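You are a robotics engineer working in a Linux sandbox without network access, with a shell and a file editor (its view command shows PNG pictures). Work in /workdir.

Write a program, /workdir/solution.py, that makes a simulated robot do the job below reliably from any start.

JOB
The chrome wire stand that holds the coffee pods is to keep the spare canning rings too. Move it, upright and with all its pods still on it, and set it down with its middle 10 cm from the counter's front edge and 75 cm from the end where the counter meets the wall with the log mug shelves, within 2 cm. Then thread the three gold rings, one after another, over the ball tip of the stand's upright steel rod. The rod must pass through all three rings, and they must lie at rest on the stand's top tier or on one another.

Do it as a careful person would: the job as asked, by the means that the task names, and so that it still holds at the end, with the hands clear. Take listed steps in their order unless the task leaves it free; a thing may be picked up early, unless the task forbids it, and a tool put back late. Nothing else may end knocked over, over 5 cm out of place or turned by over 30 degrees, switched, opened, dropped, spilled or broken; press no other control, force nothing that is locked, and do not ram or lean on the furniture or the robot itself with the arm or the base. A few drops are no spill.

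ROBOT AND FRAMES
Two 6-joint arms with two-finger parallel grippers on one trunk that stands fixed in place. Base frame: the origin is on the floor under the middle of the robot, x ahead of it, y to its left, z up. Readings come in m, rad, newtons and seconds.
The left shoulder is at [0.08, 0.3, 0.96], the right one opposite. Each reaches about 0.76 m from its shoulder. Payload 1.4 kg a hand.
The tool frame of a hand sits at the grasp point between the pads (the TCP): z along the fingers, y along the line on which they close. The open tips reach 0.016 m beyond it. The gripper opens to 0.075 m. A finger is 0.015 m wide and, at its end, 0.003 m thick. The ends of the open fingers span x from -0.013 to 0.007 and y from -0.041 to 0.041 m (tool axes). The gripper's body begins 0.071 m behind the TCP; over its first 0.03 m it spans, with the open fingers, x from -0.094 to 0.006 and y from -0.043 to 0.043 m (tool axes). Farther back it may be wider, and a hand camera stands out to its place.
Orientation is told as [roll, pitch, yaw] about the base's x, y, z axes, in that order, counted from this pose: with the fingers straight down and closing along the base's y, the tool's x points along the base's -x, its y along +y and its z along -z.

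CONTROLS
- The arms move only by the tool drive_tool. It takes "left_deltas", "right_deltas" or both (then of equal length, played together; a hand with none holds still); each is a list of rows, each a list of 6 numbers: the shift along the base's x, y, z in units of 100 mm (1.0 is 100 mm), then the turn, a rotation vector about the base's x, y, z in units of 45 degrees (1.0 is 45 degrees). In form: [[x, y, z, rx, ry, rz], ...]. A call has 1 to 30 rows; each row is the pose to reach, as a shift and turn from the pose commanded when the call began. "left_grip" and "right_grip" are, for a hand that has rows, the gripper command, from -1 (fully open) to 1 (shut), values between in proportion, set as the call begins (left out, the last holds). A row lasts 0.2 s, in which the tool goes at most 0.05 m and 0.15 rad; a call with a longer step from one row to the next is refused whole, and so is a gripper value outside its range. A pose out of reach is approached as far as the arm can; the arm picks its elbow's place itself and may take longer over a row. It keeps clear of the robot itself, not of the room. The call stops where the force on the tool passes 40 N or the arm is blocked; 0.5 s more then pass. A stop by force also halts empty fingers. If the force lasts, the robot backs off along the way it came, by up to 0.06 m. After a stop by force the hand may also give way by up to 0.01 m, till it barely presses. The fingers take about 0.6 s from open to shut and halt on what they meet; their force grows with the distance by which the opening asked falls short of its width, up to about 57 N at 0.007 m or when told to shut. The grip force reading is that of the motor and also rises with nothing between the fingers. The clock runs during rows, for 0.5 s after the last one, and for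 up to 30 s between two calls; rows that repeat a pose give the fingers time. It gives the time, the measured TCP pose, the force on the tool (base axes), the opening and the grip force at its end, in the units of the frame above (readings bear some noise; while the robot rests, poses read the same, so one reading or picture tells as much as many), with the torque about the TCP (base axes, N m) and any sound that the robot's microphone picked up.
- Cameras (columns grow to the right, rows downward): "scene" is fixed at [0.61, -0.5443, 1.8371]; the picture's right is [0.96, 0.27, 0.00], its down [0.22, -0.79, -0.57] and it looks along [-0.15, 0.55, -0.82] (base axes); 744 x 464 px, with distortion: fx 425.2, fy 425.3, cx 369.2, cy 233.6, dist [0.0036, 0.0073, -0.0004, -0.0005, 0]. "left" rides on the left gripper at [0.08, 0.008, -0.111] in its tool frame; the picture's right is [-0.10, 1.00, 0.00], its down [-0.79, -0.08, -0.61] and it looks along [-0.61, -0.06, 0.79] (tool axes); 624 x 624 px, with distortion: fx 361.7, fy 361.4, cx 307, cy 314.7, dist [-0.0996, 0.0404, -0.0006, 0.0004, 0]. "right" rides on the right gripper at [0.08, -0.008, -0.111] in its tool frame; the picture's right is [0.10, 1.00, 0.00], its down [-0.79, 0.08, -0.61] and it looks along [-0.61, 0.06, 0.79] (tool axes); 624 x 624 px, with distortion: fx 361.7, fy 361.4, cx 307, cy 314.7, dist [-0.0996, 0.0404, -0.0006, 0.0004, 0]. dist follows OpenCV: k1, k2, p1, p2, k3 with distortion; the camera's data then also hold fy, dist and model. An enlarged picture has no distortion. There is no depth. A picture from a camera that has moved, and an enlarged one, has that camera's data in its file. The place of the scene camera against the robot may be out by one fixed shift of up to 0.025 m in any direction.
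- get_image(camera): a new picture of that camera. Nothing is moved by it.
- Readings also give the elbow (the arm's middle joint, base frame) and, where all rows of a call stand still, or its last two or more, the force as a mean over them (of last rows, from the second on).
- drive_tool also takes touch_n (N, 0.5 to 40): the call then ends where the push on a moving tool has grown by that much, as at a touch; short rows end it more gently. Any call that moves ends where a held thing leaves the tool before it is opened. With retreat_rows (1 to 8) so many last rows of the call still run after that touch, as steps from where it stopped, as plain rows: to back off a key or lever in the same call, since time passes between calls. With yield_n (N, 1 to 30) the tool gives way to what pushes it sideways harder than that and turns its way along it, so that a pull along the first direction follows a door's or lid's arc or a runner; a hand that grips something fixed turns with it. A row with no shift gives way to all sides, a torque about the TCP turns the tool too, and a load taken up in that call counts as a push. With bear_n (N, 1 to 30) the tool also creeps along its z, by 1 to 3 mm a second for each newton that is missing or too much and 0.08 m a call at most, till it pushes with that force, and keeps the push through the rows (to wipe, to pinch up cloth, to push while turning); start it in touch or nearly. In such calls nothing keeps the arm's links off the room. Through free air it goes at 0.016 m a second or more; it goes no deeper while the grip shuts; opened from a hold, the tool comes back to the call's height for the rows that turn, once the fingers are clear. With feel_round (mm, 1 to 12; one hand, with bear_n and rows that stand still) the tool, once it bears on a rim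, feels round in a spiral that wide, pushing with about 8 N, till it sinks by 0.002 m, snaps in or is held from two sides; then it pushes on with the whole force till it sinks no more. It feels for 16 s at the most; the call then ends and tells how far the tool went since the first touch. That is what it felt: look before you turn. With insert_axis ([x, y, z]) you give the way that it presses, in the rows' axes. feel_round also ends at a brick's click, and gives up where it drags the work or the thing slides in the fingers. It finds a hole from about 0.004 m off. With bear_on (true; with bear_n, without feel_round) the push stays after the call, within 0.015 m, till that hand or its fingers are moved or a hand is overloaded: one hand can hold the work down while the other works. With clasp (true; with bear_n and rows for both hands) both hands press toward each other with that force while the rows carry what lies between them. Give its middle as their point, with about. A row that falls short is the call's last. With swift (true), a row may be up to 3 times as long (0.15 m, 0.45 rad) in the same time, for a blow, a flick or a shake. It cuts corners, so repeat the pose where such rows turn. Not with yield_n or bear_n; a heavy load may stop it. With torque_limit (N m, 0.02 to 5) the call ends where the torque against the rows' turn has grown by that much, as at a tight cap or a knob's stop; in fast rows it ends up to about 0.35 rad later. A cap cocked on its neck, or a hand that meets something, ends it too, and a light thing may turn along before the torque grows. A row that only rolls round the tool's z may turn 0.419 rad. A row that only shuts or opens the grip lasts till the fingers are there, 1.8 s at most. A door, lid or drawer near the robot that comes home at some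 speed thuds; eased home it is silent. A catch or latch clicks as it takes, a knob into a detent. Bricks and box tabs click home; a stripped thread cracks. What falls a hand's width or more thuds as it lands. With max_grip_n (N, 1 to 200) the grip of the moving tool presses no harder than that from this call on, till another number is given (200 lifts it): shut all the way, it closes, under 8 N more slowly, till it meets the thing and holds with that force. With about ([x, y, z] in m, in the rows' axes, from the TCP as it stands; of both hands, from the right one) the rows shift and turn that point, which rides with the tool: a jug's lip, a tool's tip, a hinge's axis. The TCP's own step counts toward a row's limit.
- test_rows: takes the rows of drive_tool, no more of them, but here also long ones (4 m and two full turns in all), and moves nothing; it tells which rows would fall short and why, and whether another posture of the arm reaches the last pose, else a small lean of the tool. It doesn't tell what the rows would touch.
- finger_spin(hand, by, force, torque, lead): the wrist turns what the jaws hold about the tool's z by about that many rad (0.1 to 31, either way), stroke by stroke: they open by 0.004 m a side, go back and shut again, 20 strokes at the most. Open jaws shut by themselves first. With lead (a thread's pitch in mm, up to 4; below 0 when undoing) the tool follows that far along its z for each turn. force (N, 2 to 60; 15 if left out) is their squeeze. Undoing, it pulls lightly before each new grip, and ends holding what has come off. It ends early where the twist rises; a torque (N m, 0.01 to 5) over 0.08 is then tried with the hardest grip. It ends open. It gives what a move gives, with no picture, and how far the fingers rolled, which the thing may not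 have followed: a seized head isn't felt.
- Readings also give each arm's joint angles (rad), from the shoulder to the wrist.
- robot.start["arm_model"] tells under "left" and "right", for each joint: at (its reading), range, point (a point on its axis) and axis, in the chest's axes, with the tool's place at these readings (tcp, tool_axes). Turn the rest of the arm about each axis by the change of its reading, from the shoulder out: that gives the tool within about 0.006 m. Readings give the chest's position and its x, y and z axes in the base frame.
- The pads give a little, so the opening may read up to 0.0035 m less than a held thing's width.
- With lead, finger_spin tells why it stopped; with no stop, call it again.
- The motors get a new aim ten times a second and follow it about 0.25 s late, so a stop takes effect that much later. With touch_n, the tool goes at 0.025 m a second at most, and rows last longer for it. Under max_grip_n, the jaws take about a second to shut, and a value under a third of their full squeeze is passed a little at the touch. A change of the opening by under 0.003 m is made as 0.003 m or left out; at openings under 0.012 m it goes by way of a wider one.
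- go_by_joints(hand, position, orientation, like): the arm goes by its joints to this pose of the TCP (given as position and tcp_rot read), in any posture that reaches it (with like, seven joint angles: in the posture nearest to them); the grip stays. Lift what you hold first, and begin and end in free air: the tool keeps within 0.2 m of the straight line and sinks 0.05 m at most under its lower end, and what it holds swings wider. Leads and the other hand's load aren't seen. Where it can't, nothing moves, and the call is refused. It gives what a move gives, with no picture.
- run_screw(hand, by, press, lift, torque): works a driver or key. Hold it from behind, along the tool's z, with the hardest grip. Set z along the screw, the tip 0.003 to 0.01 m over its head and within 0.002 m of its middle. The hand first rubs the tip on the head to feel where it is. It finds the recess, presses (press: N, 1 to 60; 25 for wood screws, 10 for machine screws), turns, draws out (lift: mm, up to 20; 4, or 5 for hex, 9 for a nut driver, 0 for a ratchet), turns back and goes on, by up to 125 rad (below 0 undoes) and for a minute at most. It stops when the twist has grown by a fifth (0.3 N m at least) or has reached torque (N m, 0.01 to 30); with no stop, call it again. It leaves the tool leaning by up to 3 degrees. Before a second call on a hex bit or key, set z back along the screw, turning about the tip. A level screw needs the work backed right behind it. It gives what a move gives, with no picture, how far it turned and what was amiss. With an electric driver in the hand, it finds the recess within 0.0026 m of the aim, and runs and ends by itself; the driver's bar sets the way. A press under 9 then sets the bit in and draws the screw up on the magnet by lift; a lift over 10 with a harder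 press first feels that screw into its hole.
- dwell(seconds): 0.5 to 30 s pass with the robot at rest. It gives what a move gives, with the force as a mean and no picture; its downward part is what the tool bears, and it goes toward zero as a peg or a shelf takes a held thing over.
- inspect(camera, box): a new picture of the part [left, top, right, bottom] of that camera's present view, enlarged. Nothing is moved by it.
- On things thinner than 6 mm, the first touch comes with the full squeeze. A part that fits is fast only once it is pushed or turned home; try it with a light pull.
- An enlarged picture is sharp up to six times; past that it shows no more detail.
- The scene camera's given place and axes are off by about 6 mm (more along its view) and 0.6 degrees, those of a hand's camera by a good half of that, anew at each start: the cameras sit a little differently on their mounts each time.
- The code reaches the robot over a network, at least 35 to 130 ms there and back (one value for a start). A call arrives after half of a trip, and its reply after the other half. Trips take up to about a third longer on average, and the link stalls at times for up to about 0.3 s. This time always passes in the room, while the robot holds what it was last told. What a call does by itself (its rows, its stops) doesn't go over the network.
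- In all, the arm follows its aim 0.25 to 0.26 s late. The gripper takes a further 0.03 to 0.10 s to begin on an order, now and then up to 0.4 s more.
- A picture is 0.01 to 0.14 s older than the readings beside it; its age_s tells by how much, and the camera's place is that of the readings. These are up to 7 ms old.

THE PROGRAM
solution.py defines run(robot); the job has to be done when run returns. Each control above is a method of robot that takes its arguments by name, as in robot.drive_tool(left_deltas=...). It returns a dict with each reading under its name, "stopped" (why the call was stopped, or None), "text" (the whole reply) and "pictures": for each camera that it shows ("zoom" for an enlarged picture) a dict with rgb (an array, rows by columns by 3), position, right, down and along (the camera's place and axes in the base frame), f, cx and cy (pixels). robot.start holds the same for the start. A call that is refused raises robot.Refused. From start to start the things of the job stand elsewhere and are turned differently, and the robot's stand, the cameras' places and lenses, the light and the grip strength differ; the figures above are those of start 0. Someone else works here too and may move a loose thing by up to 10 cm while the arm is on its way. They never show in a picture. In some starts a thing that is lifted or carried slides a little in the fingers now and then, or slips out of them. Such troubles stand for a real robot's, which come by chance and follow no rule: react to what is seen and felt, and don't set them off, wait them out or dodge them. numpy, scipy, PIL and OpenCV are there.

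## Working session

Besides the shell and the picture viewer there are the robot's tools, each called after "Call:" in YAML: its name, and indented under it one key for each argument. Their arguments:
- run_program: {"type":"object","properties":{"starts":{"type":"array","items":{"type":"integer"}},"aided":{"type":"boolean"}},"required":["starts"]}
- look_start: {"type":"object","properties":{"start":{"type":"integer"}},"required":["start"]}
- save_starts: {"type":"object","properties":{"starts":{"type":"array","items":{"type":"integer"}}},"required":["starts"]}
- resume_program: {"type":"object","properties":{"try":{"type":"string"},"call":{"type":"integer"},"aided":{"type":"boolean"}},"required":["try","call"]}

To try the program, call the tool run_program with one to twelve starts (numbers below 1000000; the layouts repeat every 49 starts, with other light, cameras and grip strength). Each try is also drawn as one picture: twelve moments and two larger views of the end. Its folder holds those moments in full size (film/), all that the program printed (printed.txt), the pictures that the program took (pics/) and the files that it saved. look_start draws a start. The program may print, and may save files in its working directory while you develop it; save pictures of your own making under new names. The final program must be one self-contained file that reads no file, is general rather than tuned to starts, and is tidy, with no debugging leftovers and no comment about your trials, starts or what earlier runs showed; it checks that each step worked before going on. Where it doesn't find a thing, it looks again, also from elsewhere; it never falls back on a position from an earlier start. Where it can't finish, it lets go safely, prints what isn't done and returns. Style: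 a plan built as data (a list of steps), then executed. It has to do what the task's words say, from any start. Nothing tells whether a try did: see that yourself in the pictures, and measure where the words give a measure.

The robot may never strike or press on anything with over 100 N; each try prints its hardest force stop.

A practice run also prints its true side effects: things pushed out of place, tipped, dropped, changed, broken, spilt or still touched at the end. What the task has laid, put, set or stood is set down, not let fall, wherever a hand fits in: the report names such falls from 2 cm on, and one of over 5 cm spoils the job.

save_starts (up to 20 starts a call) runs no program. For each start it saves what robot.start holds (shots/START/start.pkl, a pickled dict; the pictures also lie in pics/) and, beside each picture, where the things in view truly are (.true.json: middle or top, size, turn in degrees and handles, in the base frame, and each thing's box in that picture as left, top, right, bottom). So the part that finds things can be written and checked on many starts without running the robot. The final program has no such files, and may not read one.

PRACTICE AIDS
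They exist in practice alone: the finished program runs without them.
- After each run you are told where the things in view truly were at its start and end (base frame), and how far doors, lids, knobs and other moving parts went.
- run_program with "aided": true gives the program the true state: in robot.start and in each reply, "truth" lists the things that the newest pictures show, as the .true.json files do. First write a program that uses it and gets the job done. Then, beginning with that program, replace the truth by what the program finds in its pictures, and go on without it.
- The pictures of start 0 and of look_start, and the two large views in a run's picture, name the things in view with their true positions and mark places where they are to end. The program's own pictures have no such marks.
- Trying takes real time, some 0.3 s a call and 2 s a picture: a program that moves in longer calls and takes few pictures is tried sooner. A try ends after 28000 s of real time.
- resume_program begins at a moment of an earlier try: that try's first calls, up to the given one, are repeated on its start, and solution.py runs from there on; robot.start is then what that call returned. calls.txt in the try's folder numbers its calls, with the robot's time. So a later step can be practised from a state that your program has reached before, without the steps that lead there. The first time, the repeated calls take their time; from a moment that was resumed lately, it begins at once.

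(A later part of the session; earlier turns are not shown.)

```bash
cd /workdir/dev; wc -l src/*.py; cat src/a_head.py; cat src/c_arm.py
```

```text
   65 src/a_head.py
  326 src/b_vision.py
  258 src/c_arm.py
   92 src/d_room.py
   86 src/dbg.py
  694 src/e_job.py
   86 src/x_aided.py
 1607 total
"""Move the pod stand to its new place, then thread the three canning rings over its rod.

The scene camera finds the counter's corner and the things on it. Every grasp and every
threading is then aimed with the hand's own camera, by fitting the thing's known outline.
Lengths are in metres; the hand's tilt (from straight down) and yaw are in degrees.
"""
from collections import Counter, namedtuple
from functools import cache

import cv2
import numpy as np
from scipy.spatial.transform import Rotation

# The job.
FROM_EDGE, FROM_WALL = 0.10, 0.75
RING_COUNT = 3

# Sizes of the things and of the fixed furniture.
COUNTER_Z = 0.91
COUNTER_SPAN = ((0.40, 0.90), (-0.70, 0.70))   # the x and y within which things are sought
SLAB_THICKNESS, SLAB_CHAMFER, HANDLES_PROUD = 0.035, 0.0075, 0.015
TRIM_DEPTH, TRIM_HEIGHTS = 0.02, (0.005, 0.06)
POD_COUNT, POD_RIM, POD_TOP = 4, 0.0215, 0.052
BASE_RADIUS, BASE_HEIGHT = 0.0742, 0.0075
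HOOP_RADIUS, HOOP_HEIGHTS, WIRE_RADIUS = 0.0699, (0.0904, 0.1654), 0.0018
TIER_HEIGHT = HOOP_HEIGHTS[1] + WIRE_RADIUS
ROD_RADIUS, BALL_RADIUS, BALL_HEIGHT = 0.0033, 0.0108, 0.2393
RING_RADIUS, RING_HOLE, RING_HEIGHT = 0.0368, 0.0292, 0.015
RING_WALL, RING_CHAMFER = 0.0024, 0.0014
CANISTER_RADIUS, CANISTER_HEIGHT, LABEL_HEIGHTS = 0.043, 0.25, (0.03, 0.17)

UP = np.array([0.0, 0.0, 1.0])
ZERO = np.zeros(3)
LEVEL = np.eye(3)


class Trouble(Exception):
    """A step cannot go on."""


def unit(vectors):
    return vectors / (np.linalg.norm(vectors, axis=-1, keepdims=True) + 1e-12)


def turn(rotvec):
    return Rotation.from_rotvec(rotvec).as_matrix()


def rotvec_of(matrix):
    return Rotation.from_matrix(matrix).as_rotvec()


def heading(yaw):
    return np.array([np.cos(np.radians(yaw)), np.sin(np.radians(yaw)), 0.0])


def at_height(point, z):
    return np.array([point[0], point[1], z])


def apart(a, b):
    """Distance as seen from above."""
    return float(np.hypot(a[0] - b[0], a[1] - b[1]))


# ---------------------------------------------------------------------------- arms

FINGERS_DOWN = np.diag([-1.0, 1.0, -1.0])
FULL_GAP = 0.075
JOINT_LAG = np.array([4, 10, 9, 9, 6, 5]) * 1e-3       # rad by which friction holds a joint back
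JOINT_STIFFNESS = np.array([80, 80, 80, 10, 10, 10])   # N m / rad
ELBOW, WRIST, ELBOW_STRAIGHT = 2, 3, 0.24

# A nearly straight or fast elbow leaves the hand far from where it is read. So the elbow keeps
# at least this bend (rad), and the bend changes by no more than this share in a row.
LEAST_BEND, BEND_PACE = 0.31, 0.15

# Spheres (x, y, z, radius) in the tool frame that cover the hand, its camera and one finger.
HAND_SPHERES = np.array(
    [[x, y, -0.086, 0.028] for x in (-0.018, -0.07) for y in (-0.026, 0.026)]
    + [[-0.044, 0, -0.125, 0.034], [-0.044, 0, -0.166, 0.036], [-0.095, 0, -0.166, 0.044],
       [-0.044, 0, -0.205, 0.036], [0.08, 0, -0.113, 0.014], [0.035, 0, -0.117, 0.01]])
FINGER_SPHERES = np.array([[-0.003, 0.001, 0.006, 0.009], [-0.009, 0.004, -0.02, 0.014],
                           [-0.008, 0.011, -0.056, 0.018], [-0.044, 0.011, -0.052, 0.018],
                           [-0.08, 0.011, -0.06, 0.018]])
NO_SPHERES = np.zeros((0, 4))

# Where a point that rides with the hand is to be, how the hand is to lean there,
# and how much further it may tilt up in order to reach.
Spot = namedtuple("Spot", "point tilt yaw leeway", defaults=[50])


def hand_axes(tilt, yaw):
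    return Rotation.from_euler("xyz", [0, -tilt, yaw], degrees=True).as_matrix() @ FINGERS_DOWN


def moved(spot, shift):
    return spot._replace(point=spot.point + shift)


class Arm:
    """Kinematics of one arm, and moves that allow for its friction and sag.

    The readings come from the motors; skew and shift tell how the hand truly lies against them.
    """

    def __init__(self, robot, side):
        self.robot, self.side = robot, side
        model = robot.start["arm_model"][side]
        chest = np.array(robot.start["chest position"])
        joints = [i for i, (low, high) in enumerate(model["range"]) if high > low]
        self.model_q = np.array(model["at"])[joints]
        self.limits = (np.array(model["range"])[joints] + [0.05, -0.05]).T
        self.limits[0, ELBOW] = ELBOW_STRAIGHT + LEAST_BEND
        self.pivots = np.array(model["point"])[joints] + chest
        self.hinges = unit(np.array(model["axis"])[joints])
        self.model_tcp = np.array(model["tcp"]) + chest
        self.model_axes = Rotation.from_matrix(np.transpose(model["tool_axes"])).as_matrix()
        self.q = self.model_q
        self.read(robot.start)
        self.aim = (self.tcp, self.axes)
        self.load, self.skew, self.shift = 0.0, LEVEL, ZERO
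        self.camera = Camera(robot, side, self)

    def update(self, tcp, axes):
        self.tcp, self.axes = tcp, axes
        self.q, _ = self.solve(tcp, axes, self.q)

    def read(self, reply):
        self.gap = reply[self.side + "_finger_gap"]
        turned = Rotation.from_euler("xyz", reply[self.side + "_tcp_rot"]).as_matrix()
        self.update(np.array(reply[self.side + "_position"]), turned @ FINGERS_DOWN)

    def anchor(self):
        """Command the present pose outright, so that the rows count from a pose that is known."""
        self.aim = (self.tcp, self.axes)
        turned = Rotation.from_matrix(self.axes @ FINGERS_DOWN.T).as_euler("xyz")
        self.read(self.robot.go_by_joints(hand=self.side, position=self.tcp.tolist(), orientation=turned.tolist()))

    @property
    def base(self):
        return self.pivots[0] + self.shift

    @property
    def home(self):
        return Spot(at_height(self.base + [0.2, 0, 0], 0.93), 15, 0)

    @property
    def is_home(self):
        return np.linalg.norm(self.spot().point - self.home.point) < 0.04

    @property
    def ready(self):
        return Spot(at_height(self.base + [0.24, 0, 0], 1.02), 25, 0)

    @property
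    def true_axes(self):
        return self.axes @ self.skew

    def spot(self, rider=ZERO):
        """Where the hand is now; rider is the point meant, in the tool frame."""
        axes = self.true_axes
        tilt, yaw = np.degrees(np.arctan2([-axes[2, 0], -axes[0, 1]], [-axes[2, 2], axes[1, 1]]))
        return Spot(self.tcp + self.shift + axes @ rider, tilt, yaw)

    def into_hand(self, thing):
        """A sighting in the tool frame."""
        return thing._replace(place=(thing.place - self.spot().point) @ self.true_axes,
                              axes=self.true_axes.T @ thing.axes)

    def out_of_hand(self, thing):
        return thing._replace(place=self.spot(thing.place).point, axes=self.true_axes @ thing.axes)

    def align(self, seen_up, true_up):
        """Put the skew right, given that a direction which seemed to be seen_up is true_up."""
        self.skew = self.axes.T @ turn(np.cross(seen_up, true_up)) @ self.true_axes

    def bearing(self, point):
        return float(np.degrees(np.arctan2(point[1] - self.base[1], point[0] - self.base[0])))

    def forward(self, q):
        """TCP, tool axes, joint places and Jacobian at the joint angles q."""
        rotation, shift, places, hinges = LEVEL, ZERO, [], []
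        steps = turn(self.hinges * (q - self.model_q)[:, None])
        for pivot, hinge, step in zip(self.pivots, self.hinges, steps):
            places.append(rotation @ pivot + shift)
            hinges.append(rotation @ hinge)
            rotation = rotation @ step
            shift = places[-1] - rotation @ pivot
        tcp = rotation @ self.model_tcp + shift
        jacobian = np.hstack([np.cross(hinges, tcp - places), hinges]).T
        return tcp, rotation @ self.model_axes, np.array(places), jacobian

    def solve(self, tcp, axes, q):
        """Joint angles near q for a pose, and whether the arm reaches it with some room to spare."""
        for _ in range(12):
            now, now_axes, _, jacobian = self.forward(q)
            miss = np.r_[tcp - now, rotvec_of(axes @ now_axes.T)]
            if np.abs(miss).max() < 1e-4:
                return q, bool(np.all(q > self.limits[0]) and np.all(q < self.limits[1]))
            step = np.linalg.solve(jacobian.T @ jacobian + 1e-7 * np.eye(6), jacobian.T @ miss)
            q = q + step / max(1.0, np.abs(step).max() / 0.5)
            q[ELBOW] = max(q[ELBOW], ELBOW_STRAIGHT + 0.03)
        return q, False

    def reach(self, spot, rider, q):
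        """Joint angles for a spot, tilting the hand up just as far as needed, or None."""
        def tilted(tilt):
            axes = hand_axes(tilt, spot.yaw)
            return self.solve(spot.point - self.shift - axes @ rider, axes @ self.skew.T, q)

        for tilt in np.arange(spot.tilt, min(spot.tilt + spot.leeway, 105) + 0.1, 2.0):
            found, reached = tilted(tilt)
            if reached:
                break
        else:
            return None
        for less in (1, 0.5, 0.25, 0.125) if tilt > spot.tilt else ():
            nearer, reached = tilted(tilt - less)
            if reached:
                tilt, found = tilt - less, nearer
        return found

    def route(self, spots, rider=ZERO, stride=0.03):
        """Joint angles along straight lines from the first spot through the others, or None."""
        path, q = [], self.q
        for a, b in zip(spots, spots[1:]):
            swing = np.hypot(b.tilt - a.tilt, b.yaw - a.yaw)
            count = int(max(np.linalg.norm(b.point - a.point) / stride, swing / (180 * stride))) + 1
            for share in np.arange(1, count + 1) / count:
                q = self.reach(Spot(*(u + share * (v - u) for u, v in zip(a, b))), rider, q)
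                if q is None:
                    return None
                path.append(q)
        return path

    def spheres(self, path, gap, cargo):
        """For each pose of a path, spheres (x, y, z, radius) that cover the hand, its fingers, its cargo and the forearm."""
        finger = FINGER_SPHERES + [0, gap / 2, 0, 0]
        hand = np.vstack([HAND_SPHERES, finger, finger * [1, -1, 1, 1], cargo])
        cover = []
        for q in path:
            tcp, axes, places, _ = self.forward(q)
            forearm = np.c_[np.linspace(places[2], places[3], 6), np.full(6, 0.045)]
            cover.append(np.vstack([np.c_[tcp + hand[:, :3] @ (axes @ self.skew).T, hand[:, 3]], forearm]))
        return np.array(cover) + np.r_[self.shift, 0]

    def give(self, q):
        """How far each joint gives way to each newton that hangs from the hand."""
        return self.forward(q)[3][2] / JOINT_STIFFNESS

    def weigh(self, target, rider):
        """The load that would explain by how much the hand hangs under or over a target."""
        sag_per_newton = self.give(self.q) @ self.forward(self.q)[3][2]
        return self.load + 0.7 * (target.point - self.spot(rider).point)[2] / sag_per_newton

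    def play(self, aims, **options):
        """Command a list of poses. False if the robot stopped on the way."""
        for first in range(0, len(aims), 30):
            part = aims[first:first + 30]
            rows = [np.r_[(tcp - self.aim[0]) / 0.1, rotvec_of(axes @ self.aim[1].T) / (np.pi / 4)]
                    for tcp, axes in part]
            reply = self.robot.drive_tool(**{self.side + "_deltas": np.array(rows).tolist()}, **options)
            self.read(reply)
            self.aim = part[-1]
            if reply["stopped"] or "out of reach" in reply["text"]:
                self.anchor()
                return False
        return True

    def follow(self, path, load=None, extra=0.0):
        """Drive along a path of joint angles while the load changes over to the one given."""
        load = self.load if load is None else load
        path = np.array([self.q, *path])
        paces = np.abs(np.diff(np.log(path[:, ELBOW] - ELBOW_STRAIGHT))) / BEND_PACE
        path = [q for a, b, pace in zip(path, path[1:], paces) for q in np.linspace(a, b, 2 + int(pace))[1:]]
        aims, before, way = [self.aim], self.q, np.zeros(6)

        def aim_at(q, way, weight):
            tcp, axes = self.forward(q + JOINT_LAG * way + weight * self.give(q) + extra)[:2]
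            last_tcp, last_axes = aims[-1]
            shift, swing = tcp - last_tcp, rotvec_of(axes @ last_axes.T)
            count = int(max(np.linalg.norm(shift) / 0.045, np.linalg.norm(swing) / 0.135)) + 1
            aims.extend((last_tcp + share * shift, turn(share * swing) @ last_axes)
                        for share in np.arange(1, count + 1) / count)

        for q, weight in zip(path, np.linspace(self.load, load, len(path) + 1)[1:]):
            way = np.clip(way + (q - before) / 0.003, -1, 1)
            aim_at(q, way, weight)
            before = q
        # A loaded wrist is raised into place and then eased, so that its friction helps to hold the load.
        for push in (1, 1, 1, -1) if load else ():
            way[WRIST] = push * np.sign(self.give(before)[WRIST])
            aim_at(before, way, load)
        self.load = load
        return self.play(aims[1:] if load else aims[1:] + aims[-1:])

    def try_go(self, *spots, rider=ZERO, stride=0.03, within=None, load=None):
        """Move through the spots; with within, correct until that near the last one. False if stopped."""
        path = self.route([self.spot(rider), *spots], rider, stride)
        if path is None:
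            raise Trouble(f"the {self.side} hand cannot reach {np.round(spots[-1].point, 2)}")
        if not self.follow(path, load):
            return False
        extra, last_miss = 0.0, 0.0
        for _ in range(2 if within else 0):
            if np.linalg.norm(self.spot(rider).point - spots[-1].point) < within:
                break
            miss = np.clip(path[-1] - self.q, -0.03, 0.03)
            extra = np.where(miss * last_miss < 0, 0.0, extra + 0.4 * miss)
            last_miss = miss
            if not self.follow(path[-1:], extra=extra):
                return False
        return True

    def go(self, *spots, **options):
        if not self.try_go(*spots, **options):
            raise Trouble(f"the {self.side} arm was stopped on its way")

    def set_gap(self, gap):
        self.play([self.aim] * 3, **{self.side + "_grip": 1 - 2 * gap / FULL_GAP})
```

```bash
cd /workdir/dev; cat src/e_job.py | head -420
```

```text
# ---------------------------------------------------------------------------- grasps

ROD_GRIP_HEIGHT, STAND_LIFT, STAND_WEIGHT = 0.203, 0.030, 4.8
RING_GAP, RING_TILT, RING_LIFT = 0.04, 45, 0.032
OVER_BALL = BALL_HEIGHT + BALL_RADIUS + 0.034
STAND_MATCH, TIP_MATCH, RING_MATCH, HELD_MATCH = 0.34, 0.4, 0.48, 0.38

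StandGrasp = namedtuple("StandGrasp", "arm tilt yaw height", defaults=[ROD_GRIP_HEIGHT])
RingGrasp = namedtuple("RingGrasp", "arm side yaw")   # side: +1 pinches the ring's left wall, -1 its right one


def at_rod(stand, grasp, back):
    """The level hand, this far short of its grip on the rod. From afar it looks down on the stand."""
    grip = stand.place + grasp.height * stand.axes[:, 2] - back * heading(grasp.yaw)
    return Spot(grip, 45, grasp.yaw) if back > 0.15 else Spot(grip, grasp.tilt, grasp.yaw, 2)


def at_wall_of(ring, grasp, above):
    """The hand this far above the pinch on a ring's wall, where the fingertips all but touch the counter."""
    shift = grasp.side * 0.0335 * heading(grasp.yaw + 90) - 0.008 * heading(grasp.yaw) + (0.0065 + above) * UP
    return Spot(ring.place + shift, RING_TILT, grasp.yaw, 8 + 100 * above)


def way_to_ring(ring, grasp):
    hover = at_wall_of(ring, grasp, 0.04)
    gate = Spot(hover.point + 0.05 * UP - 0.12 * heading(grasp.yaw), 35, grasp.yaw)
    return [grasp.arm.ready, gate, hover]


def in_hand_at(spot, thing):
    """How a thing would lie in a hand that takes it at a spot."""
    axes = hand_axes(spot.tilt, spot.yaw)
    return thing._replace(place=(thing.place - spot.point) @ axes, axes=axes.T @ thing.axes)


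def lean_of(thing):
    return float(np.degrees(np.arccos(min(thing.axes[2, 2], 1.0))))


def upright(place):
    return Sighting(place, LEVEL, 1.0)


def rested(thing, eye, z, middle):
    """A thing seen from afar, slid along the line of sight to the height z if it seems to stand flat there."""
    if lean_of(thing) > 4 or abs(thing.place[2] - z) > 0.012:
        return thing
    sight = thing.place + middle * UP - eye
    return thing._replace(place=thing.place + sight * (z - thing.place[2]) / sight[2], axes=LEVEL)


# ---------------------------------------------------------------------------- job

class Job:
    """The actions of the plan and their checks."""

    def __init__(self, robot):
        self.left, self.right = self.arms = Arm(robot, "left"), Arm(robot, "right")
        self.scene = Camera(robot, "scene")
        self.room = Room()
        self.drawn_back = self.levelled = self.lined_up = self.surveyed = self.stack_seen = False
        self.held = {}   # arm: the thing in its hand, in the tool frame
        self.pods = 0    # the most that have shown on the stand since it was last set down
        self.attempts = []   # the grasps tried since a ring was last brought to its place, and where

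    # Finding things.

    def search(self, find):
        """Let find use the scene camera, then the hands' cameras from several places, until it succeeds."""
        if find(self.scene):
            return True
        for arm in self.arms:
            inward = -np.sign(arm.base[1])
            lookouts = [Spot(at_height(arm.base + 0.25 * heading(swing), 1.12), 20, swing) for swing in (35 * inward, 0)]
            arm.go(arm.ready)
            found = any(arm.try_go(spot) and (find(self.scene) or find(arm.camera)) for spot in lookouts)
            arm.go(arm.ready, arm.home)
            if found:
                return True
        return False

    def see_stand(self, camera):
        """The stand as a camera sees it: near its last place, or else anywhere along the counter."""
        areas = [(np.array([0.65, y, COUNTER_Z]), 0.2) for y in (0.45, 0.15, -0.15, -0.45)]
        lean = 0.06 if camera.arm else 0.02
        if self.room.stand:
            areas.insert(0, (self.room.stand.place, 0.05))
        for middle, spread in areas:
            view = camera.look(middle + 0.125 * UP, spread + 0.1)
            seen = locate(view, stand_outline, middle, np.array([spread, spread, 0.02]), lean)
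            if seen.score < STAND_MATCH:
                seen = locate(view, stand_outline, middle, np.array([spread, spread, 0.02]), 0.2)
            if seen.score > 0.8 * STAND_MATCH and spread > 0.1:
                view = camera.look(seen.place + 0.125 * UP, 0.15)
                seen = locate(view, stand_outline, seen.place, np.full(3, 0.015), 0.03, seen.axes)
            if seen.score > STAND_MATCH:
                return seen, view
        return None, None

    def see_rings(self, camera, whole):
        found = []
        for place in ring_candidates(whole):
            view = camera.look(place, 0.07)
            seen = locate(view, ring_outline, place, np.array([0.025, 0.025, 0.025]), 0.06 if camera.arm else 0.02)
            golden = ring_evidence(view, seen.place[None])[0]
            if seen.score > RING_MATCH and golden > 0.6 and all(apart(seen.place, o.place) > 0.04 for o in found):
                found.append(seen)
            if len(found) == RING_COUNT:
                break
        return found

    def find_stand(self):
        def find(camera):
            seen, view = self.see_stand(camera)
            if seen:
                self.room.stand = rested(seen, view.eye, COUNTER_Z, 0.125)
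                self.pods = max(self.pods, count_pods(view, seen))
            return seen is not None

        if not self.search(find):
            raise Trouble("the stand is nowhere to be seen")
        return self.room.stand

    def look_at_pods(self):
        def find(camera):
            seen, view = self.see_stand(camera)
            self.pods = max(self.pods, count_pods(view, seen) if seen else 0)
            return self.pods >= POD_COUNT

        self.search(find)

    def stand_has_moved(self):
        """Whether the scene camera shows the stand away from its last place; the new place is noted."""
        last = self.room.stand.place
        view = self.scene.look(last + 0.125 * UP, 0.23)
        if match(view, stand_outline, last) > STAND_MATCH:
            return False
        seen = locate(view, stand_outline, last, np.array([0.12, 0.12, 0.01]), 0.02)
        if seen.score < STAND_MATCH or apart(seen.place, last) < 0.015:
            return False
        self.room.stand = rested(seen, view.eye, COUNTER_Z, 0.125)
        return True

    def survey(self):
        """Look anew where the stand, the canister and the loose rings are."""
        room = self.room
        room.rings = []

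        def find(camera):
            whole = camera.look()
            if camera is self.scene:
                seen = locate(whole, canister_outline, np.array([0.7, 0.05, COUNTER_Z]), np.array([0.2, 0.25, 0.005]))
                room.canister = seen if seen.score > 0.55 else room.canister
            for seen in self.see_rings(camera, whole):
                ring = rested(seen, whole.eye, COUNTER_Z + RING_HEIGHT / 2, 0)
                if all(apart(ring.place, other.place) > 0.05 for other in room.rings):
                    room.rings.append(ring)
            return len(room.rings) + room.threaded >= RING_COUNT

        self.find_stand()
        self.search(find)
        self.stack_seen &= len(room.rings) + room.threaded == RING_COUNT
        self.surveyed = True

    def level_scene_camera(self):
        """Tell the counter's plane by the seeming sizes of the things on it."""
        stand, _ = self.see_stand(self.scene)
        things = [(ring, COUNTER_Z + RING_HEIGHT / 2) for ring in self.see_rings(self.scene, self.scene.look())]
        things += [(stand, COUNTER_Z)] * (2 if stand else 0)
        if not things:
            raise Trouble("the scene camera shows neither the stand nor a ring")
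        self.scene.level(*zip(*things))
        self.room.stand, self.levelled = stand, True

    def see_corner(self, camera):
        """Measure where the front edge meets the wall, and keep the clearest measurement."""
        edge = find_front_edge(self.scene.look()) or find_front_edge(camera.look())
        if edge is None:
            return False
        along = unit(edge[0] - edge[1])
        near = edge[1] - 0.1 * along
        corner, score = find_wall(camera.look(near + 0.13 * np.cross(UP, along), 0.2), near, along)
        if score > self.room.corner_score:
            self.room.corner, self.room.corner_score = corner, score
            self.room.axes = np.c_[np.cross(UP, along), along, UP]
        return self.room.corner is not None

    def find_corner(self):
        self.search(self.see_corner)

    def sight(self, arm, outline, thing, size, spread, least, lean=0.06):
        """A thing at rest as a hand sees it. Its known height and lean tell how the hand truly lies."""
        middle = thing.place + (0.125 * UP if outline is stand_outline else ZERO)
        view = arm.camera.look(middle, size + spread)
        seen = locate(view, outline, thing.place, np.array([spread, spread, min(spread, 0.02)]), lean, thing.axes)
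        if seen.score < least or outline is ring_outline and ring_evidence(view, seen.place[None])[0] < 0.55:
            raise Trouble(f"the {arm.side} hand does not see the thing where it was")
        if np.linalg.norm(np.cross(seen.axes[:, 2], thing.axes[:, 2])) > 0.14 or abs(seen.place - thing.place)[2] > 0.035:
            raise Trouble(f"the thing before the {arm.side} hand does not lie as it did")
        seen_in_hand = arm.into_hand(seen)
        arm.align(seen.axes[:, 2], thing.axes[:, 2])
        arm.shift = arm.shift + (thing.place - arm.out_of_hand(seen_in_hand).place) * UP
        return thing._replace(place=arm.out_of_hand(seen_in_hand).place, score=seen.score)

    def orient(self, arm, size, spread, lean=0.06):
        """Let a hand tell from the stand how it lies against the room."""
        seen = self.sight(arm, stand_outline, self.room.stand, size, spread, STAND_MATCH, lean)
        arm.shift = arm.shift + self.room.stand.place - seen.place

    def orient_by_ball(self, arm):
        """The same from close over the stand. The ball mirrors its surroundings, so only its direction counts."""
        foot = self.room.stand.place
        view = arm.camera.look(foot + (BALL_HEIGHT - 0.015) * UP, 0.05)
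        seen = locate(view, tip_outline, foot, np.full(3, 0.018))
        expected, found = (place + BALL_HEIGHT * UP - view.eye for place in (foot, seen.place))
        miss = expected - unit(found) * np.linalg.norm(expected)
        if seen.score < TIP_MATCH or np.linalg.norm(miss) > 0.02:
            raise Trouble("the ball is not where it was")
        arm.shift = arm.shift + miss

    def line_up(self):
        """Bring the arms into line with the scene camera, by a hand's look at the stand."""
        stand = self.find_stand()
        arm = min(self.arms, key=lambda arm: apart(arm.base, stand.place))
        arm.go(arm.ready, at_rod(stand, StandGrasp(arm, 45, arm.bearing(stand.place) + 15), 0.22))
        by_hand = self.sight(arm, stand_outline, stand, 0.13, 0.08, STAND_MATCH)
        by_scene, view = self.see_stand(self.scene)
        self.room.stand = rested(by_scene, view.eye, COUNTER_Z, 0.125) if by_scene else stand
        if apart(self.room.stand.place, by_hand.place) > 0.06:
            raise Trouble("the cameras disagree on where the stand is")
        self.left.shift = self.right.shift = arm.shift + self.room.stand.place - by_hand.place
        self.lined_up = True
        self.withdraw(arm)

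    # Getting out of the way.

    def draw_back(self):
        for arm in self.arms:
            now = arm.spot()
            arm.go(now._replace(point=np.array([min(now.point[0], 0.35), now.point[1], 0.97])), arm.home)
            arm.anchor()
        self.drawn_back = self.hands_clear()

    def hands_clear(self):
        return not self.held and all(arm.is_home for arm in self.arms)

    def withdraw(self, arm):
        """Take an empty hand home, backwards or over whatever is in the way."""
        now = arm.spot()
        if arm.is_home:
            return
        back = -np.clip(apart(now.point, arm.base) - 0.3, 0, 0.14) * heading(now.yaw)
        ways = [[moved(now, rise * UP), moved(now, rise * UP + back), arm.ready, arm.home] for rise in (0, 0.03, 0.1, 0.2)
                if now.point[2] + rise > COUNTER_Z + 0.04]
        way = safest(ways, lambda way: self.room.risk(arm, [now, *way], arm.gap))[0] if self.room.corner is not None else None
        arm.go(*(way or ways[0]), load=0)
        arm.anchor()

    def let_go(self):
        """Set down whatever a hand still holds, and take both hands home."""
        for arm in self.arms:
            outline, held = self.held.get(arm, (None, None))
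            if outline is stand_outline and arm.gap > 0.002:
                self.lower_stand(arm, held, at_height(arm.spot(held.place).point, COUNTER_Z))
                self.release_stand(arm)
            elif self.lined_up and not arm.is_home:
                self.stand_has_moved()
                if outline is ring_outline and arm.gap > 0.002:
                    self.put_ring_aside(arm, held)
            self.held.pop(arm, None)
            self.withdraw(arm)

    # Moving the stand.

    def way_with_stand(self, grasp, held, target):
        """The safest way for the stand's foot, just over the counter, and its risk."""
        room, arm, start = self.room, grasp.arm, self.room.stand.place
        (depth, here), (_, there) = room.measures(start)[:2], room.measures(target)[:2]
        lead = np.clip(there - here, -0.2, 0.2) / 2

        def way(lane, first):
            places = [room.on_counter(lane, here + first), room.on_counter(lane, there - lead), target]
            return [Spot(at_height(place, COUNTER_Z + STAND_LIFT), grasp.tilt, arm.bearing(place) + 5, 3) for place in places]

        lifted = Spot(at_height(start, COUNTER_Z + STAND_LIFT), grasp.tilt, grasp.yaw, 3)
        ways = [way(lane, first) for lane in (0.085, 0.06, 0.13) for first in (lead, lead / 3)]
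        if arm.reach(ways[0][-1]._replace(leeway=1), held.place, arm.q) is None:
            return None, np.inf
        return safest(ways, lambda way: room.risk(arm, [lifted, *way], 0.008, room.stand, held, STAND_SPHERES), 0.6)

    def stand_targets(self):
        """The goal, and then free places on the way from which the other hand can take the stand on."""
        room = self.room
        stages = [room.on_counter(depth, FROM_WALL - short)
                  for depth in (0.09, 0.13, 0.065) for short in (0.05, 0.035, 0.08, 0.12, 0.16, 0.2, 0.25, 0.3, 0.02)]
        return [room.goal, *(place for place in stages
                             if self.is_free(place, BASE_RADIUS) and apart(place, room.stand.place) > 0.03)]

    def plan_stand(self):
        """The safest grasp that takes the stand to the best target that can be reached, or None."""
        room, stand = self.room, self.room.stand
        arms = sorted(self.arms, key=lambda arm: apart(arm.base, stand.place))
        height = ROD_GRIP_HEIGHT if room.threaded < 2 else BALL_HEIGHT
        grasps = [StandGrasp(arm, tilt, arm.bearing(stand.place) + swing, height)
                  for arm in arms for tilt in (85, 90) for swing in (10, 20, 0, 30, -10)]

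        @cache
        def pick_risk(grasp):
            way = [grasp.arm.ready, *(at_rod(stand, grasp, back) for back in (0.2, 0.12, 0))]
            return room.risk(grasp.arm, way, FULL_GAP, stand)

        def risk(grasp, target):
            if pick_risk(grasp) == np.inf:
                return np.inf
            held = in_hand_at(at_rod(stand, grasp, 0), stand)
            return pick_risk(grasp) + self.way_with_stand(grasp, held, target)[1]

        plans = (safest(grasps, lambda grasp: risk(grasp, target), 0.7)[0] for target in self.stand_targets())
        return next((grasp for grasp in plans if grasp), None)

    def take_stand(self, grasp):
        """Close in on the rod, looking at each stage, and shut the fingers on it."""
        arm, room = grasp.arm, self.room
        arm.set_gap(FULL_GAP)
        arm.go(arm.ready, at_rod(room.stand, grasp, 0.2))
        for back in (0.12, 0.06, 0, 0, 0):
            before = room.stand
            room.stand = self.sight(arm, stand_outline, before, 0.13, 0.03, STAND_MATCH)
            if apart(room.stand.place, before.place) > 0.03:
                raise Trouble("the stand has been moved")
            spot = at_rod(room.stand, grasp, back)
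            if np.linalg.norm(spot.point - arm.spot().point) < 0.004:
                break
            arm.go(spot, stride=0.03 if back else 0.015, within=0.01 if back else 0.003)
        held = arm.into_hand(room.stand)
        arm.set_gap(0)
        if not 0.004 < arm.gap < (0.012 if grasp.height < BALL_HEIGHT else 0.026):
            arm.set_gap(FULL_GAP)
            raise Trouble("the fingers did not close on the rod")
        held = held._replace(place=held.place - [0, (held.place + grasp.height * held.axes[:, 2])[1], 0])
        self.held[arm] = (stand_outline, held)
        return held

    def see_held_stand(self, arm):
        """Check that the stand still hangs in the hand, and tell how. The hand's skew takes up its lean."""
        held = self.held[arm][1]
        if arm.gap < 0.004:
            raise Trouble("the stand has slipped out of the fingers")
        guess = arm.out_of_hand(held)
        for camera in (self.scene, arm.camera):
            view = camera.look(guess.place + 0.125 * UP, 0.17)
            for lean in (0.04, 0.2):
                seen = locate(view, stand_outline, guess.place, np.full(3, 0.02 + 0.1 * lean), lean, guess.axes)
                if seen.score > STAND_MATCH:
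                    arm.align(guess.axes[:, 2], seen.axes[:, 2])
                    self.held[arm] = (stand_outline, arm.into_hand(seen))
                    return self.held[arm][1]
        raise Trouble("the stand is not to be seen in the hand")

    def lower_stand(self, arm, held, place):
        """Bring the stand's foot to the counter, then let the counter take its weight."""
        now = arm.spot(held.place)
        arm.try_go(now._replace(point=place + 0.003 * UP), rider=held.place, stride=0.006)
        arm.try_go(now._replace(point=place - 0.005 * UP), rider=held.place, stride=0.0015, load=0)

    def release_stand(self, arm):
        foot = arm.spot(self.held[arm][1].place).point
        if foot[2] > COUNTER_Z + 0.012:
            raise Trouble("the stand does not come down on the counter")
        arm.set_gap(FULL_GAP)
        del self.held[arm]
        self.room.stand, self.pods = upright(at_height(foot, COUNTER_Z)), 0

    def carry_stand(self, grasp, spots):
        """Lift the stand and carry it through the spots, minding its height and lean at each."""
        arm = grasp.arm
        foot = self.held[arm][1].place
        now = arm.spot(foot)
        lifted = now._replace(point=at_height(now.point, COUNTER_Z + STAND_LIFT + 0.005))
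        arm.go(lifted, rider=foot, stride=0.008, load=STAND_WEIGHT)
        for _ in range(2):
            if arm.gap > 0.004 and abs(arm.spot(foot).point - lifted.point)[2] > 0.006:
                arm.go(lifted, rider=foot, load=arm.weigh(lifted, foot))
        for spot in spots:
            foot = self.see_held_stand(arm).place
            now = arm.spot(foot)
            level = Spot(at_height(now.point, spot.point[2]), spot.tilt, now.yaw)
            arm.go(level, spot._replace(leeway=10), rider=foot, stride=0.015)

    def place_stand(self, grasp, target):
        """Set the held stand down on the target, lifting it again if it lands askew."""
        arm = grasp.arm
        over = Spot(target + 0.8 * STAND_LIFT * UP, grasp.tilt, arm.spot().yaw, 10)
        for tries_left in (2, 1, 0):
            for _ in range(3):
                held = self.see_held_stand(arm)
                if np.linalg.norm((arm.out_of_hand(held).place - over.point) * [1, 1, 0.3]) < 0.005:
                    break
                arm.go(over, rider=held.place, stride=0.008)
            load = arm.load
            self.lower_stand(arm, held, target)
            landed = arm.out_of_hand(self.see_held_stand(arm))
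            if not tries_left or apart(landed.place, target) < 0.007 and landed.place[2] < COUNTER_Z + 0.008:
                break
            arm.go(over, rider=self.held[arm][1].place, stride=0.006, load=load)
        self.release_stand(arm)

    def is_free(self, place, radius, without=None):
        others = [(ring, RING_RADIUS) for ring in self.room.rings] + [(self.room.canister, CANISTER_RADIUS)]
        return all(apart(place, thing.place) > radius + size + 0.008
                   for thing, size in others if thing is not None and thing is not without)

    def move_stand(self):
        room = self.room
        self.surveyed = False
        nearest = min(room.rings, key=lambda ring: apart(ring.place, room.goal), default=None)
        in_the_way = nearest and apart(nearest.place, room.goal) < BASE_RADIUS + RING_RADIUS + 0.006
        grasp = None if in_the_way else self.plan_stand()
        if grasp is None and nearest:
            return self.shift_ring(nearest)
```

```bash
cd /workdir/dev; sed -n '420,700p' src/e_job.py
```

```text
            return self.shift_ring(nearest)
        if grasp is None:
            raise Trouble("there is no clear way for the stand")
        arm = grasp.arm
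        held = self.take_stand(grasp)
        ways = (self.way_with_stand(grasp, held, target)[0] for target in self.stand_targets())
        way = next((way for way in ways if way), None)
        if way is None:
            raise Trouble("there is no clear way for the stand")
        skew = arm.skew
        try:
            self.carry_stand(grasp, way)
            self.place_stand(grasp, at_height(way[-1].point, COUNTER_Z))
        finally:
            arm.skew = skew
        self.withdraw(arm)
        self.see_corner(self.scene)

    def stand_in_place(self):
        stand = self.room.stand
        return apart(stand.place, self.room.goal) < (0.014 if self.stack_seen else 0.009) and lean_of(stand) < 3

    # Taking and shifting rings.

    def ring_grasps(self, arm, ring):
        """Grasps in order of liking: square on, and by the wall that faces away from the stand."""
        away = 1 if arm.bearing(ring.place) > arm.bearing(self.room.stand.place) else -1
        return [RingGrasp(arm, side, arm.bearing(ring.place) + 3 * side + swing)
                for swing in (0, -12, 12, -24, 24, -36, 36, -48, 48) for side in (away, -away)]

    def pick_risk(self, ring, grasp):
        """The risk of the way to a ring, and more for a hand and a grasp that have already failed there."""
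        failed = sum(0.3 + 0.6 * (tried.side == grasp.side and abs(tried.yaw - grasp.yaw) < 6)
                     for tried, place in self.attempts if tried.arm is grasp.arm and apart(place, ring.place) < 0.02)
        return failed + self.room.risk(grasp.arm, [*way_to_ring(ring, grasp), at_wall_of(ring, grasp, 0)], RING_GAP, ring)

    def way_to_rod(self, ring, grasp, held):
        """The safest way for a lifted ring to above the ball, low for as long as can be, and its risk."""
        arm, stand = grasp.arm, self.room.stand.place
        bearing = arm.bearing(stand)
        lifted = Spot(ring.place + RING_LIFT * UP, RING_TILT, grasp.yaw)
        above = Spot(stand + OVER_BALL * UP, RING_TILT, bearing + 4 * grasp.side)
        flank = 1 if arm.bearing(ring.place) > bearing else -1
        beside = [stand + far * heading(bearing + flank * swing) for far in (0.16, 0.2) for swing in (75, 90)]
        rises = [Spot(at_height(place, lifted.point[2]), RING_TILT, arm.bearing(place) + 3 * grasp.side) for place in beside]
        ways = [[rise, rise._replace(point=at_height(rise.point, above.point[2])), above] for rise in [*rises, lifted]]
        return safest(ways, lambda way: self.room.risk(arm, [lifted, *way], 0.005, ring, held, RING_SPHERES), 0.4)

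    def plan_threading(self, ring):
        """The right hand's safest grasp for threading a ring, and its risk."""
        def risk(grasp):
            value = self.pick_risk(ring, grasp)
            if value < np.inf:
                value += self.way_to_rod(ring, grasp, in_hand_at(at_wall_of(ring, grasp, 0), ring))[1]
            return value

        return safest(self.ring_grasps(self.right, ring), risk, 0.45)

    def way_with_ring(self, ring, grasp, held, place):
        """The safest way for a lifted ring down to a place on the counter, and its risk."""
        room, arm = self.room, grasp.arm
        lifted = Spot(ring.place + RING_LIFT * UP, RING_TILT, grasp.yaw)
        front = room.on_counter(0.07, room.measures((ring.place + place) / 2)[1])
        ways = []
        for swing in (0, -15, 15):
            down = Spot(place, RING_TILT, arm.bearing(place) + 3 * grasp.side + swing, 4)
            over = moved(down, RING_LIFT * UP)._replace(leeway=10)
            ways += [[over, down], [over._replace(point=at_height(front, over.point[2])), over, down]]
        return safest(ways, lambda way: room.risk(arm, [lifted, *way], RING_GAP, ring, held, RING_SPHERES), 0.5)

    def handy_places(self, ring):
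        """Free places beside the goal from which the right hand can thread a ring, the nearest first."""
        room = self.room
        places = [room.on_counter(depth, FROM_WALL + aside) + RING_HEIGHT / 2 * UP
                  for aside in (-0.19, -0.23, -0.16, 0.19, 0.24) for depth in (0.08, 0.12, 0.06)]
        return [place for place in places if self.is_free(place, RING_RADIUS + 0.02, ring) and apart(place, ring.place) > 0.03]

    def take_ring(self, ring, grasp):
        """Hover over the ring until it is seen to lie right, pinch its wall and lift it."""
        arm, room = grasp.arm, self.room
        self.attempts.append((grasp, ring.place))
        arm.set_gap(RING_GAP)
        arm.go(*way_to_ring(ring, grasp))
        seen = ring
        for _ in range(4):
            seen = self.sight(arm, ring_outline, seen, 0.06, 0.03, RING_MATCH)
            if apart(seen.place, ring.place) > 0.03:
                raise Trouble("the ring has been moved")
            hover = at_wall_of(seen, grasp, 0.025)
            if np.linalg.norm(hover.point - arm.spot().point) < 0.006:
                break
            arm.go(hover, stride=0.015, within=0.004)
        arm.go(at_wall_of(seen, grasp, 0), stride=0.007, within=0.004)
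        held = arm.into_hand(seen)
        arm.set_gap(0)
        if not 0.002 < arm.gap < 0.014:
            arm.set_gap(RING_GAP)
            raise Trouble("the fingers did not close on the ring's wall")
        self.held[arm] = (ring_outline, held._replace(place=held.place * [1, 0, 1] - [0, grasp.side * 0.0335, 0]))
        room.rings = [other for other in room.rings if other is not ring]
        arm.go(moved(arm.spot(), RING_LIFT * UP), stride=0.011)
        return self.see_held_ring(arm)

    def see_held_ring(self, arm):
        """Check that the ring is still in the hand, and tell how it lies there."""
        if arm.gap < 0.002:
            raise Trouble("the ring has slipped out of the fingers")
        guess = arm.out_of_hand(self.held[arm][1])
        view = arm.camera.look(guess.place, 0.07)
        seen = guess._replace(score=0.0)
        for spread, lean in ((0.004, 0.06), (0.008, 0.25), (0.02, 0.3)):
            wider = locate(view, ring_outline, guess.place, np.full(3, spread), lean, guess.axes)
            seen = wider if wider.score > seen.score + 0.08 else seen
            if seen.score > 1.5 * HELD_MATCH:
                break
        if seen.score < HELD_MATCH:
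            raise Trouble("the ring is not to be seen in the hand")
        self.held[arm] = (ring_outline, arm.into_hand(seen))
        return self.held[arm][1]

    def lay_ring(self, arm, held, spot):
        """Lower the held ring until it lies at a spot, and lift the opened fingers off it."""
        pitch = np.degrees(np.arctan2(held.axes[2, 2], -held.axes[0, 2]))
        flat = spot._replace(tilt=np.clip(90 + pitch, 30, 50), leeway=20)
        arm.try_go(moved(flat, 0.012 * UP), moved(flat, -0.002 * UP), rider=held.place, stride=0.005)
        if arm.spot(held.place).point[2] > spot.point[2] + 0.016:
            raise Trouble("the ring does not come down")
        del self.held[arm]
        arm.set_gap(0.02)
        now = arm.spot()
        arm.go(moved(now, 0.025 * UP), moved(now, 0.04 * UP - 0.05 * heading(now.yaw)), stride=0.009)

    def put_ring_aside(self, arm, held):
        """Lay the held ring on a free place of the counter, or on the stack if it is on the rod."""
        room, now = self.room, arm.spot(held.place)
        if apart(now.point, room.stand.place) < RING_HOLE and now.point[2] < COUNTER_Z + BALL_HEIGHT:
            return self.lay_ring(arm, held, now._replace(point=self.next_seat()))
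        places = [at_height(now.point, COUNTER_Z + RING_HEIGHT / 2), *self.handy_places(upright(now.point))]
        ways = [[Spot(at_height(place, z), RING_TILT, arm.bearing(place)) for z in (now.point[2], place[2] + 0.02)]
                for place in places if room.measures(place)[0] > 0.05 and self.is_free(place, RING_RADIUS)]
        way = safest(ways, lambda way: room.risk(arm, [now, *way], 0.02, None, held, RING_SPHERES), 1.0)[0] or ways[-1]
        arm.go(*way, rider=held.place, stride=0.02)
        self.lay_ring(arm, held, moved(way[-1], -0.02 * UP))

    def shift_ring(self, ring):
        """Lay a ring where the right hand can thread it from."""
        room = self.room
        others, room.rings = room.rings, [other for other in room.rings if other is not ring]
        places = self.handy_places(ring)
        grasps = [grasp for arm in self.arms for grasp in self.ring_grasps(arm, ring)]
        best, _ = safest(places, lambda place: self.plan_threading(upright(place))[1], 0.6)
        room.rings = others
        for place in places if best is None else [best, *places]:
            def risk(grasp):
                value = self.pick_risk(ring, grasp)
                if value < np.inf:
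                    value += self.way_with_ring(ring, grasp, in_hand_at(at_wall_of(ring, grasp, 0), ring), place)[1]
                return value

            grasp, _ = safest(grasps, risk, 0.55)
            if grasp:
                break
        else:
            raise Trouble("neither hand has a clear way to a ring")
        arm = grasp.arm
        way, _ = self.way_with_ring(ring, grasp, in_hand_at(at_wall_of(ring, grasp, 0), ring), place)
        held = self.take_ring(ring, grasp)
        arm.go(*way[:-1], rider=held.place, stride=0.02)
        self.lay_ring(arm, self.see_held_ring(arm), way[-1])
        room.rings.append(upright(place))
        self.attempts.clear()
        self.withdraw(arm)

    # Threading.

    def next_seat(self):
        """Where the next ring's middle is to come to rest: on the tier, or squarely on the last ring."""
        room = self.room
        share = min(1.0, 0.008 / (apart(room.top_ring, ZERO) + 1e-9))
        return room.stand.place + at_height(share * room.top_ring, TIER_HEIGHT + (room.threaded + 0.5) * RING_HEIGHT)

    def look_at_stack(self):
        """Let the right hand see the stand, and count the rings round its rod by the height of the top one."""
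        arm, room = self.right, self.room
        bearing = arm.bearing(room.stand.place)
        lookout = Spot(room.stand.place - 0.14 * heading(bearing) + 0.25 * UP, 42, bearing)
        arm.set_gap(FULL_GAP)
        arm.go(*([arm.ready] if arm.is_home else []), lookout)
        self.orient(arm, 0.12, 0.025)
        seats = [room.stand.place + (TIER_HEIGHT + (below + 0.5) * RING_HEIGHT) * UP for below in range(RING_COUNT)]
        view = arm.camera.look(seats[1], 0.085)
        fits = [locate(view, ring_outline, seat, np.array([0.025, 0.025, 0.008]), 0.15) for seat in seats]
        top = max(fits, key=lambda seen: seen.score * (apart(seen.place, room.stand.place) < RING_HOLE))
        room.threaded, room.top_ring = 0, ZERO
        if top.score > RING_MATCH and apart(top.place, room.stand.place) < RING_HOLE:
            room.top_ring = top.place - room.stand.place
            room.threaded = 1 + int(np.argmin([abs(seat - top.place)[2] for seat in seats]))
        self.stack_seen = True
        self.withdraw(arm)

    def thread(self, ring, grasp):
        arm, room = grasp.arm, self.room
        way, _ = self.way_to_rod(ring, grasp, in_hand_at(at_wall_of(ring, grasp, 0), ring))
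        held = self.take_ring(ring, grasp)
        arm.go(way[0], rider=held.place, stride=0.02)
        held = self.see_held_ring(arm)
        if self.stand_has_moved():
            raise Trouble("the stand has been moved")
        arm.go(*way[1:], rider=held.place, stride=0.025)
        above = way[-1]
        for _ in range(3):
            held = self.see_held_ring(arm)
            self.orient_by_ball(arm)
            if apart(arm.spot(held.place).point, above.point) < 0.006:
                break
            arm.go(above, rider=held.place, stride=0.012, within=0.003)
        else:
            raise Trouble("the ring will not stay over the ball")
        through = above._replace(point=at_height(above.point, self.next_seat()[2] + 0.02))
        self.stack_seen = False
        arm.go(above, through, rider=held.place, stride=0.012)
        held = self.see_held_ring(arm)
        self.orient(arm, 0.2, 0.012, 0.03)
        if np.linalg.norm(arm.spot(held.place).point - through.point) > 0.02:
            raise Trouble("the ring has not gone down over the rod")
        self.lay_ring(arm, held, through._replace(point=self.next_seat()))
        self.attempts.clear()
        self.look_at_stack()

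    def thread_next_ring(self):
        room = self.room
        self.surveyed = False
        if not room.rings:
            raise Trouble("no loose ring is to be seen")
        rings = sorted(room.rings, key=lambda ring: apart(ring.place, room.stand.place))
        for ring in rings:
            grasp, risk = self.plan_threading(ring)
            if risk < 1.2:
                return self.thread(ring, grasp)
        self.shift_ring(rings[0])


# ---------------------------------------------------------------------------- plan

Step = namedtuple("Step", "what action check tries")

PLAN = [
    Step("draw the hands back", Job.draw_back, lambda job: job.drawn_back, 2),
    Step("have the hands empty and clear", Job.let_go, Job.hands_clear, 25),
    Step("level the scene camera", Job.level_scene_camera, lambda job: job.levelled, 2),
    Step("find where the counter's front edge meets the wall", Job.find_corner, lambda job: job.room.corner is not None, 2),
    Step("line the arms up with the scene camera", Job.line_up, lambda job: job.lined_up, 3),
    Step("see where the stand and the rings are", Job.survey, lambda job: job.surveyed, 30),
    Step("set the stand down at its new place", Job.move_stand, Job.stand_in_place, 8),
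    Step("look at the rod from close by", Job.look_at_stack, lambda job: job.stack_seen, 12),
    *(Step(f"thread ring {number}", Job.thread_next_ring, lambda job, number=number: job.room.threaded >= number, 7)
      for number in range(1, RING_COUNT + 1)),
    Step("see all the pods on the stand", Job.look_at_pods, lambda job: job.pods >= POD_COUNT, 1),
]


def run(robot):
    """Always take the first step whose check does not hold, so that what has come undone is done again."""
    job, tries = Job(robot), Counter()
    while step := next((step for step in PLAN if not step.check(job)), None):
        tries[step] += 1
        if tries[step] > step.tries:
            print("Not done:", "; ".join(later.what for later in PLAN[PLAN.index(step):]))
            return
        try:
            step.action(job)
        except (Trouble, robot.Refused) as trouble:
            print(f"{step.what}: {trouble}")
            job.surveyed = False
    print("Done: the stand is at its new place with the three rings on its rod.")
```

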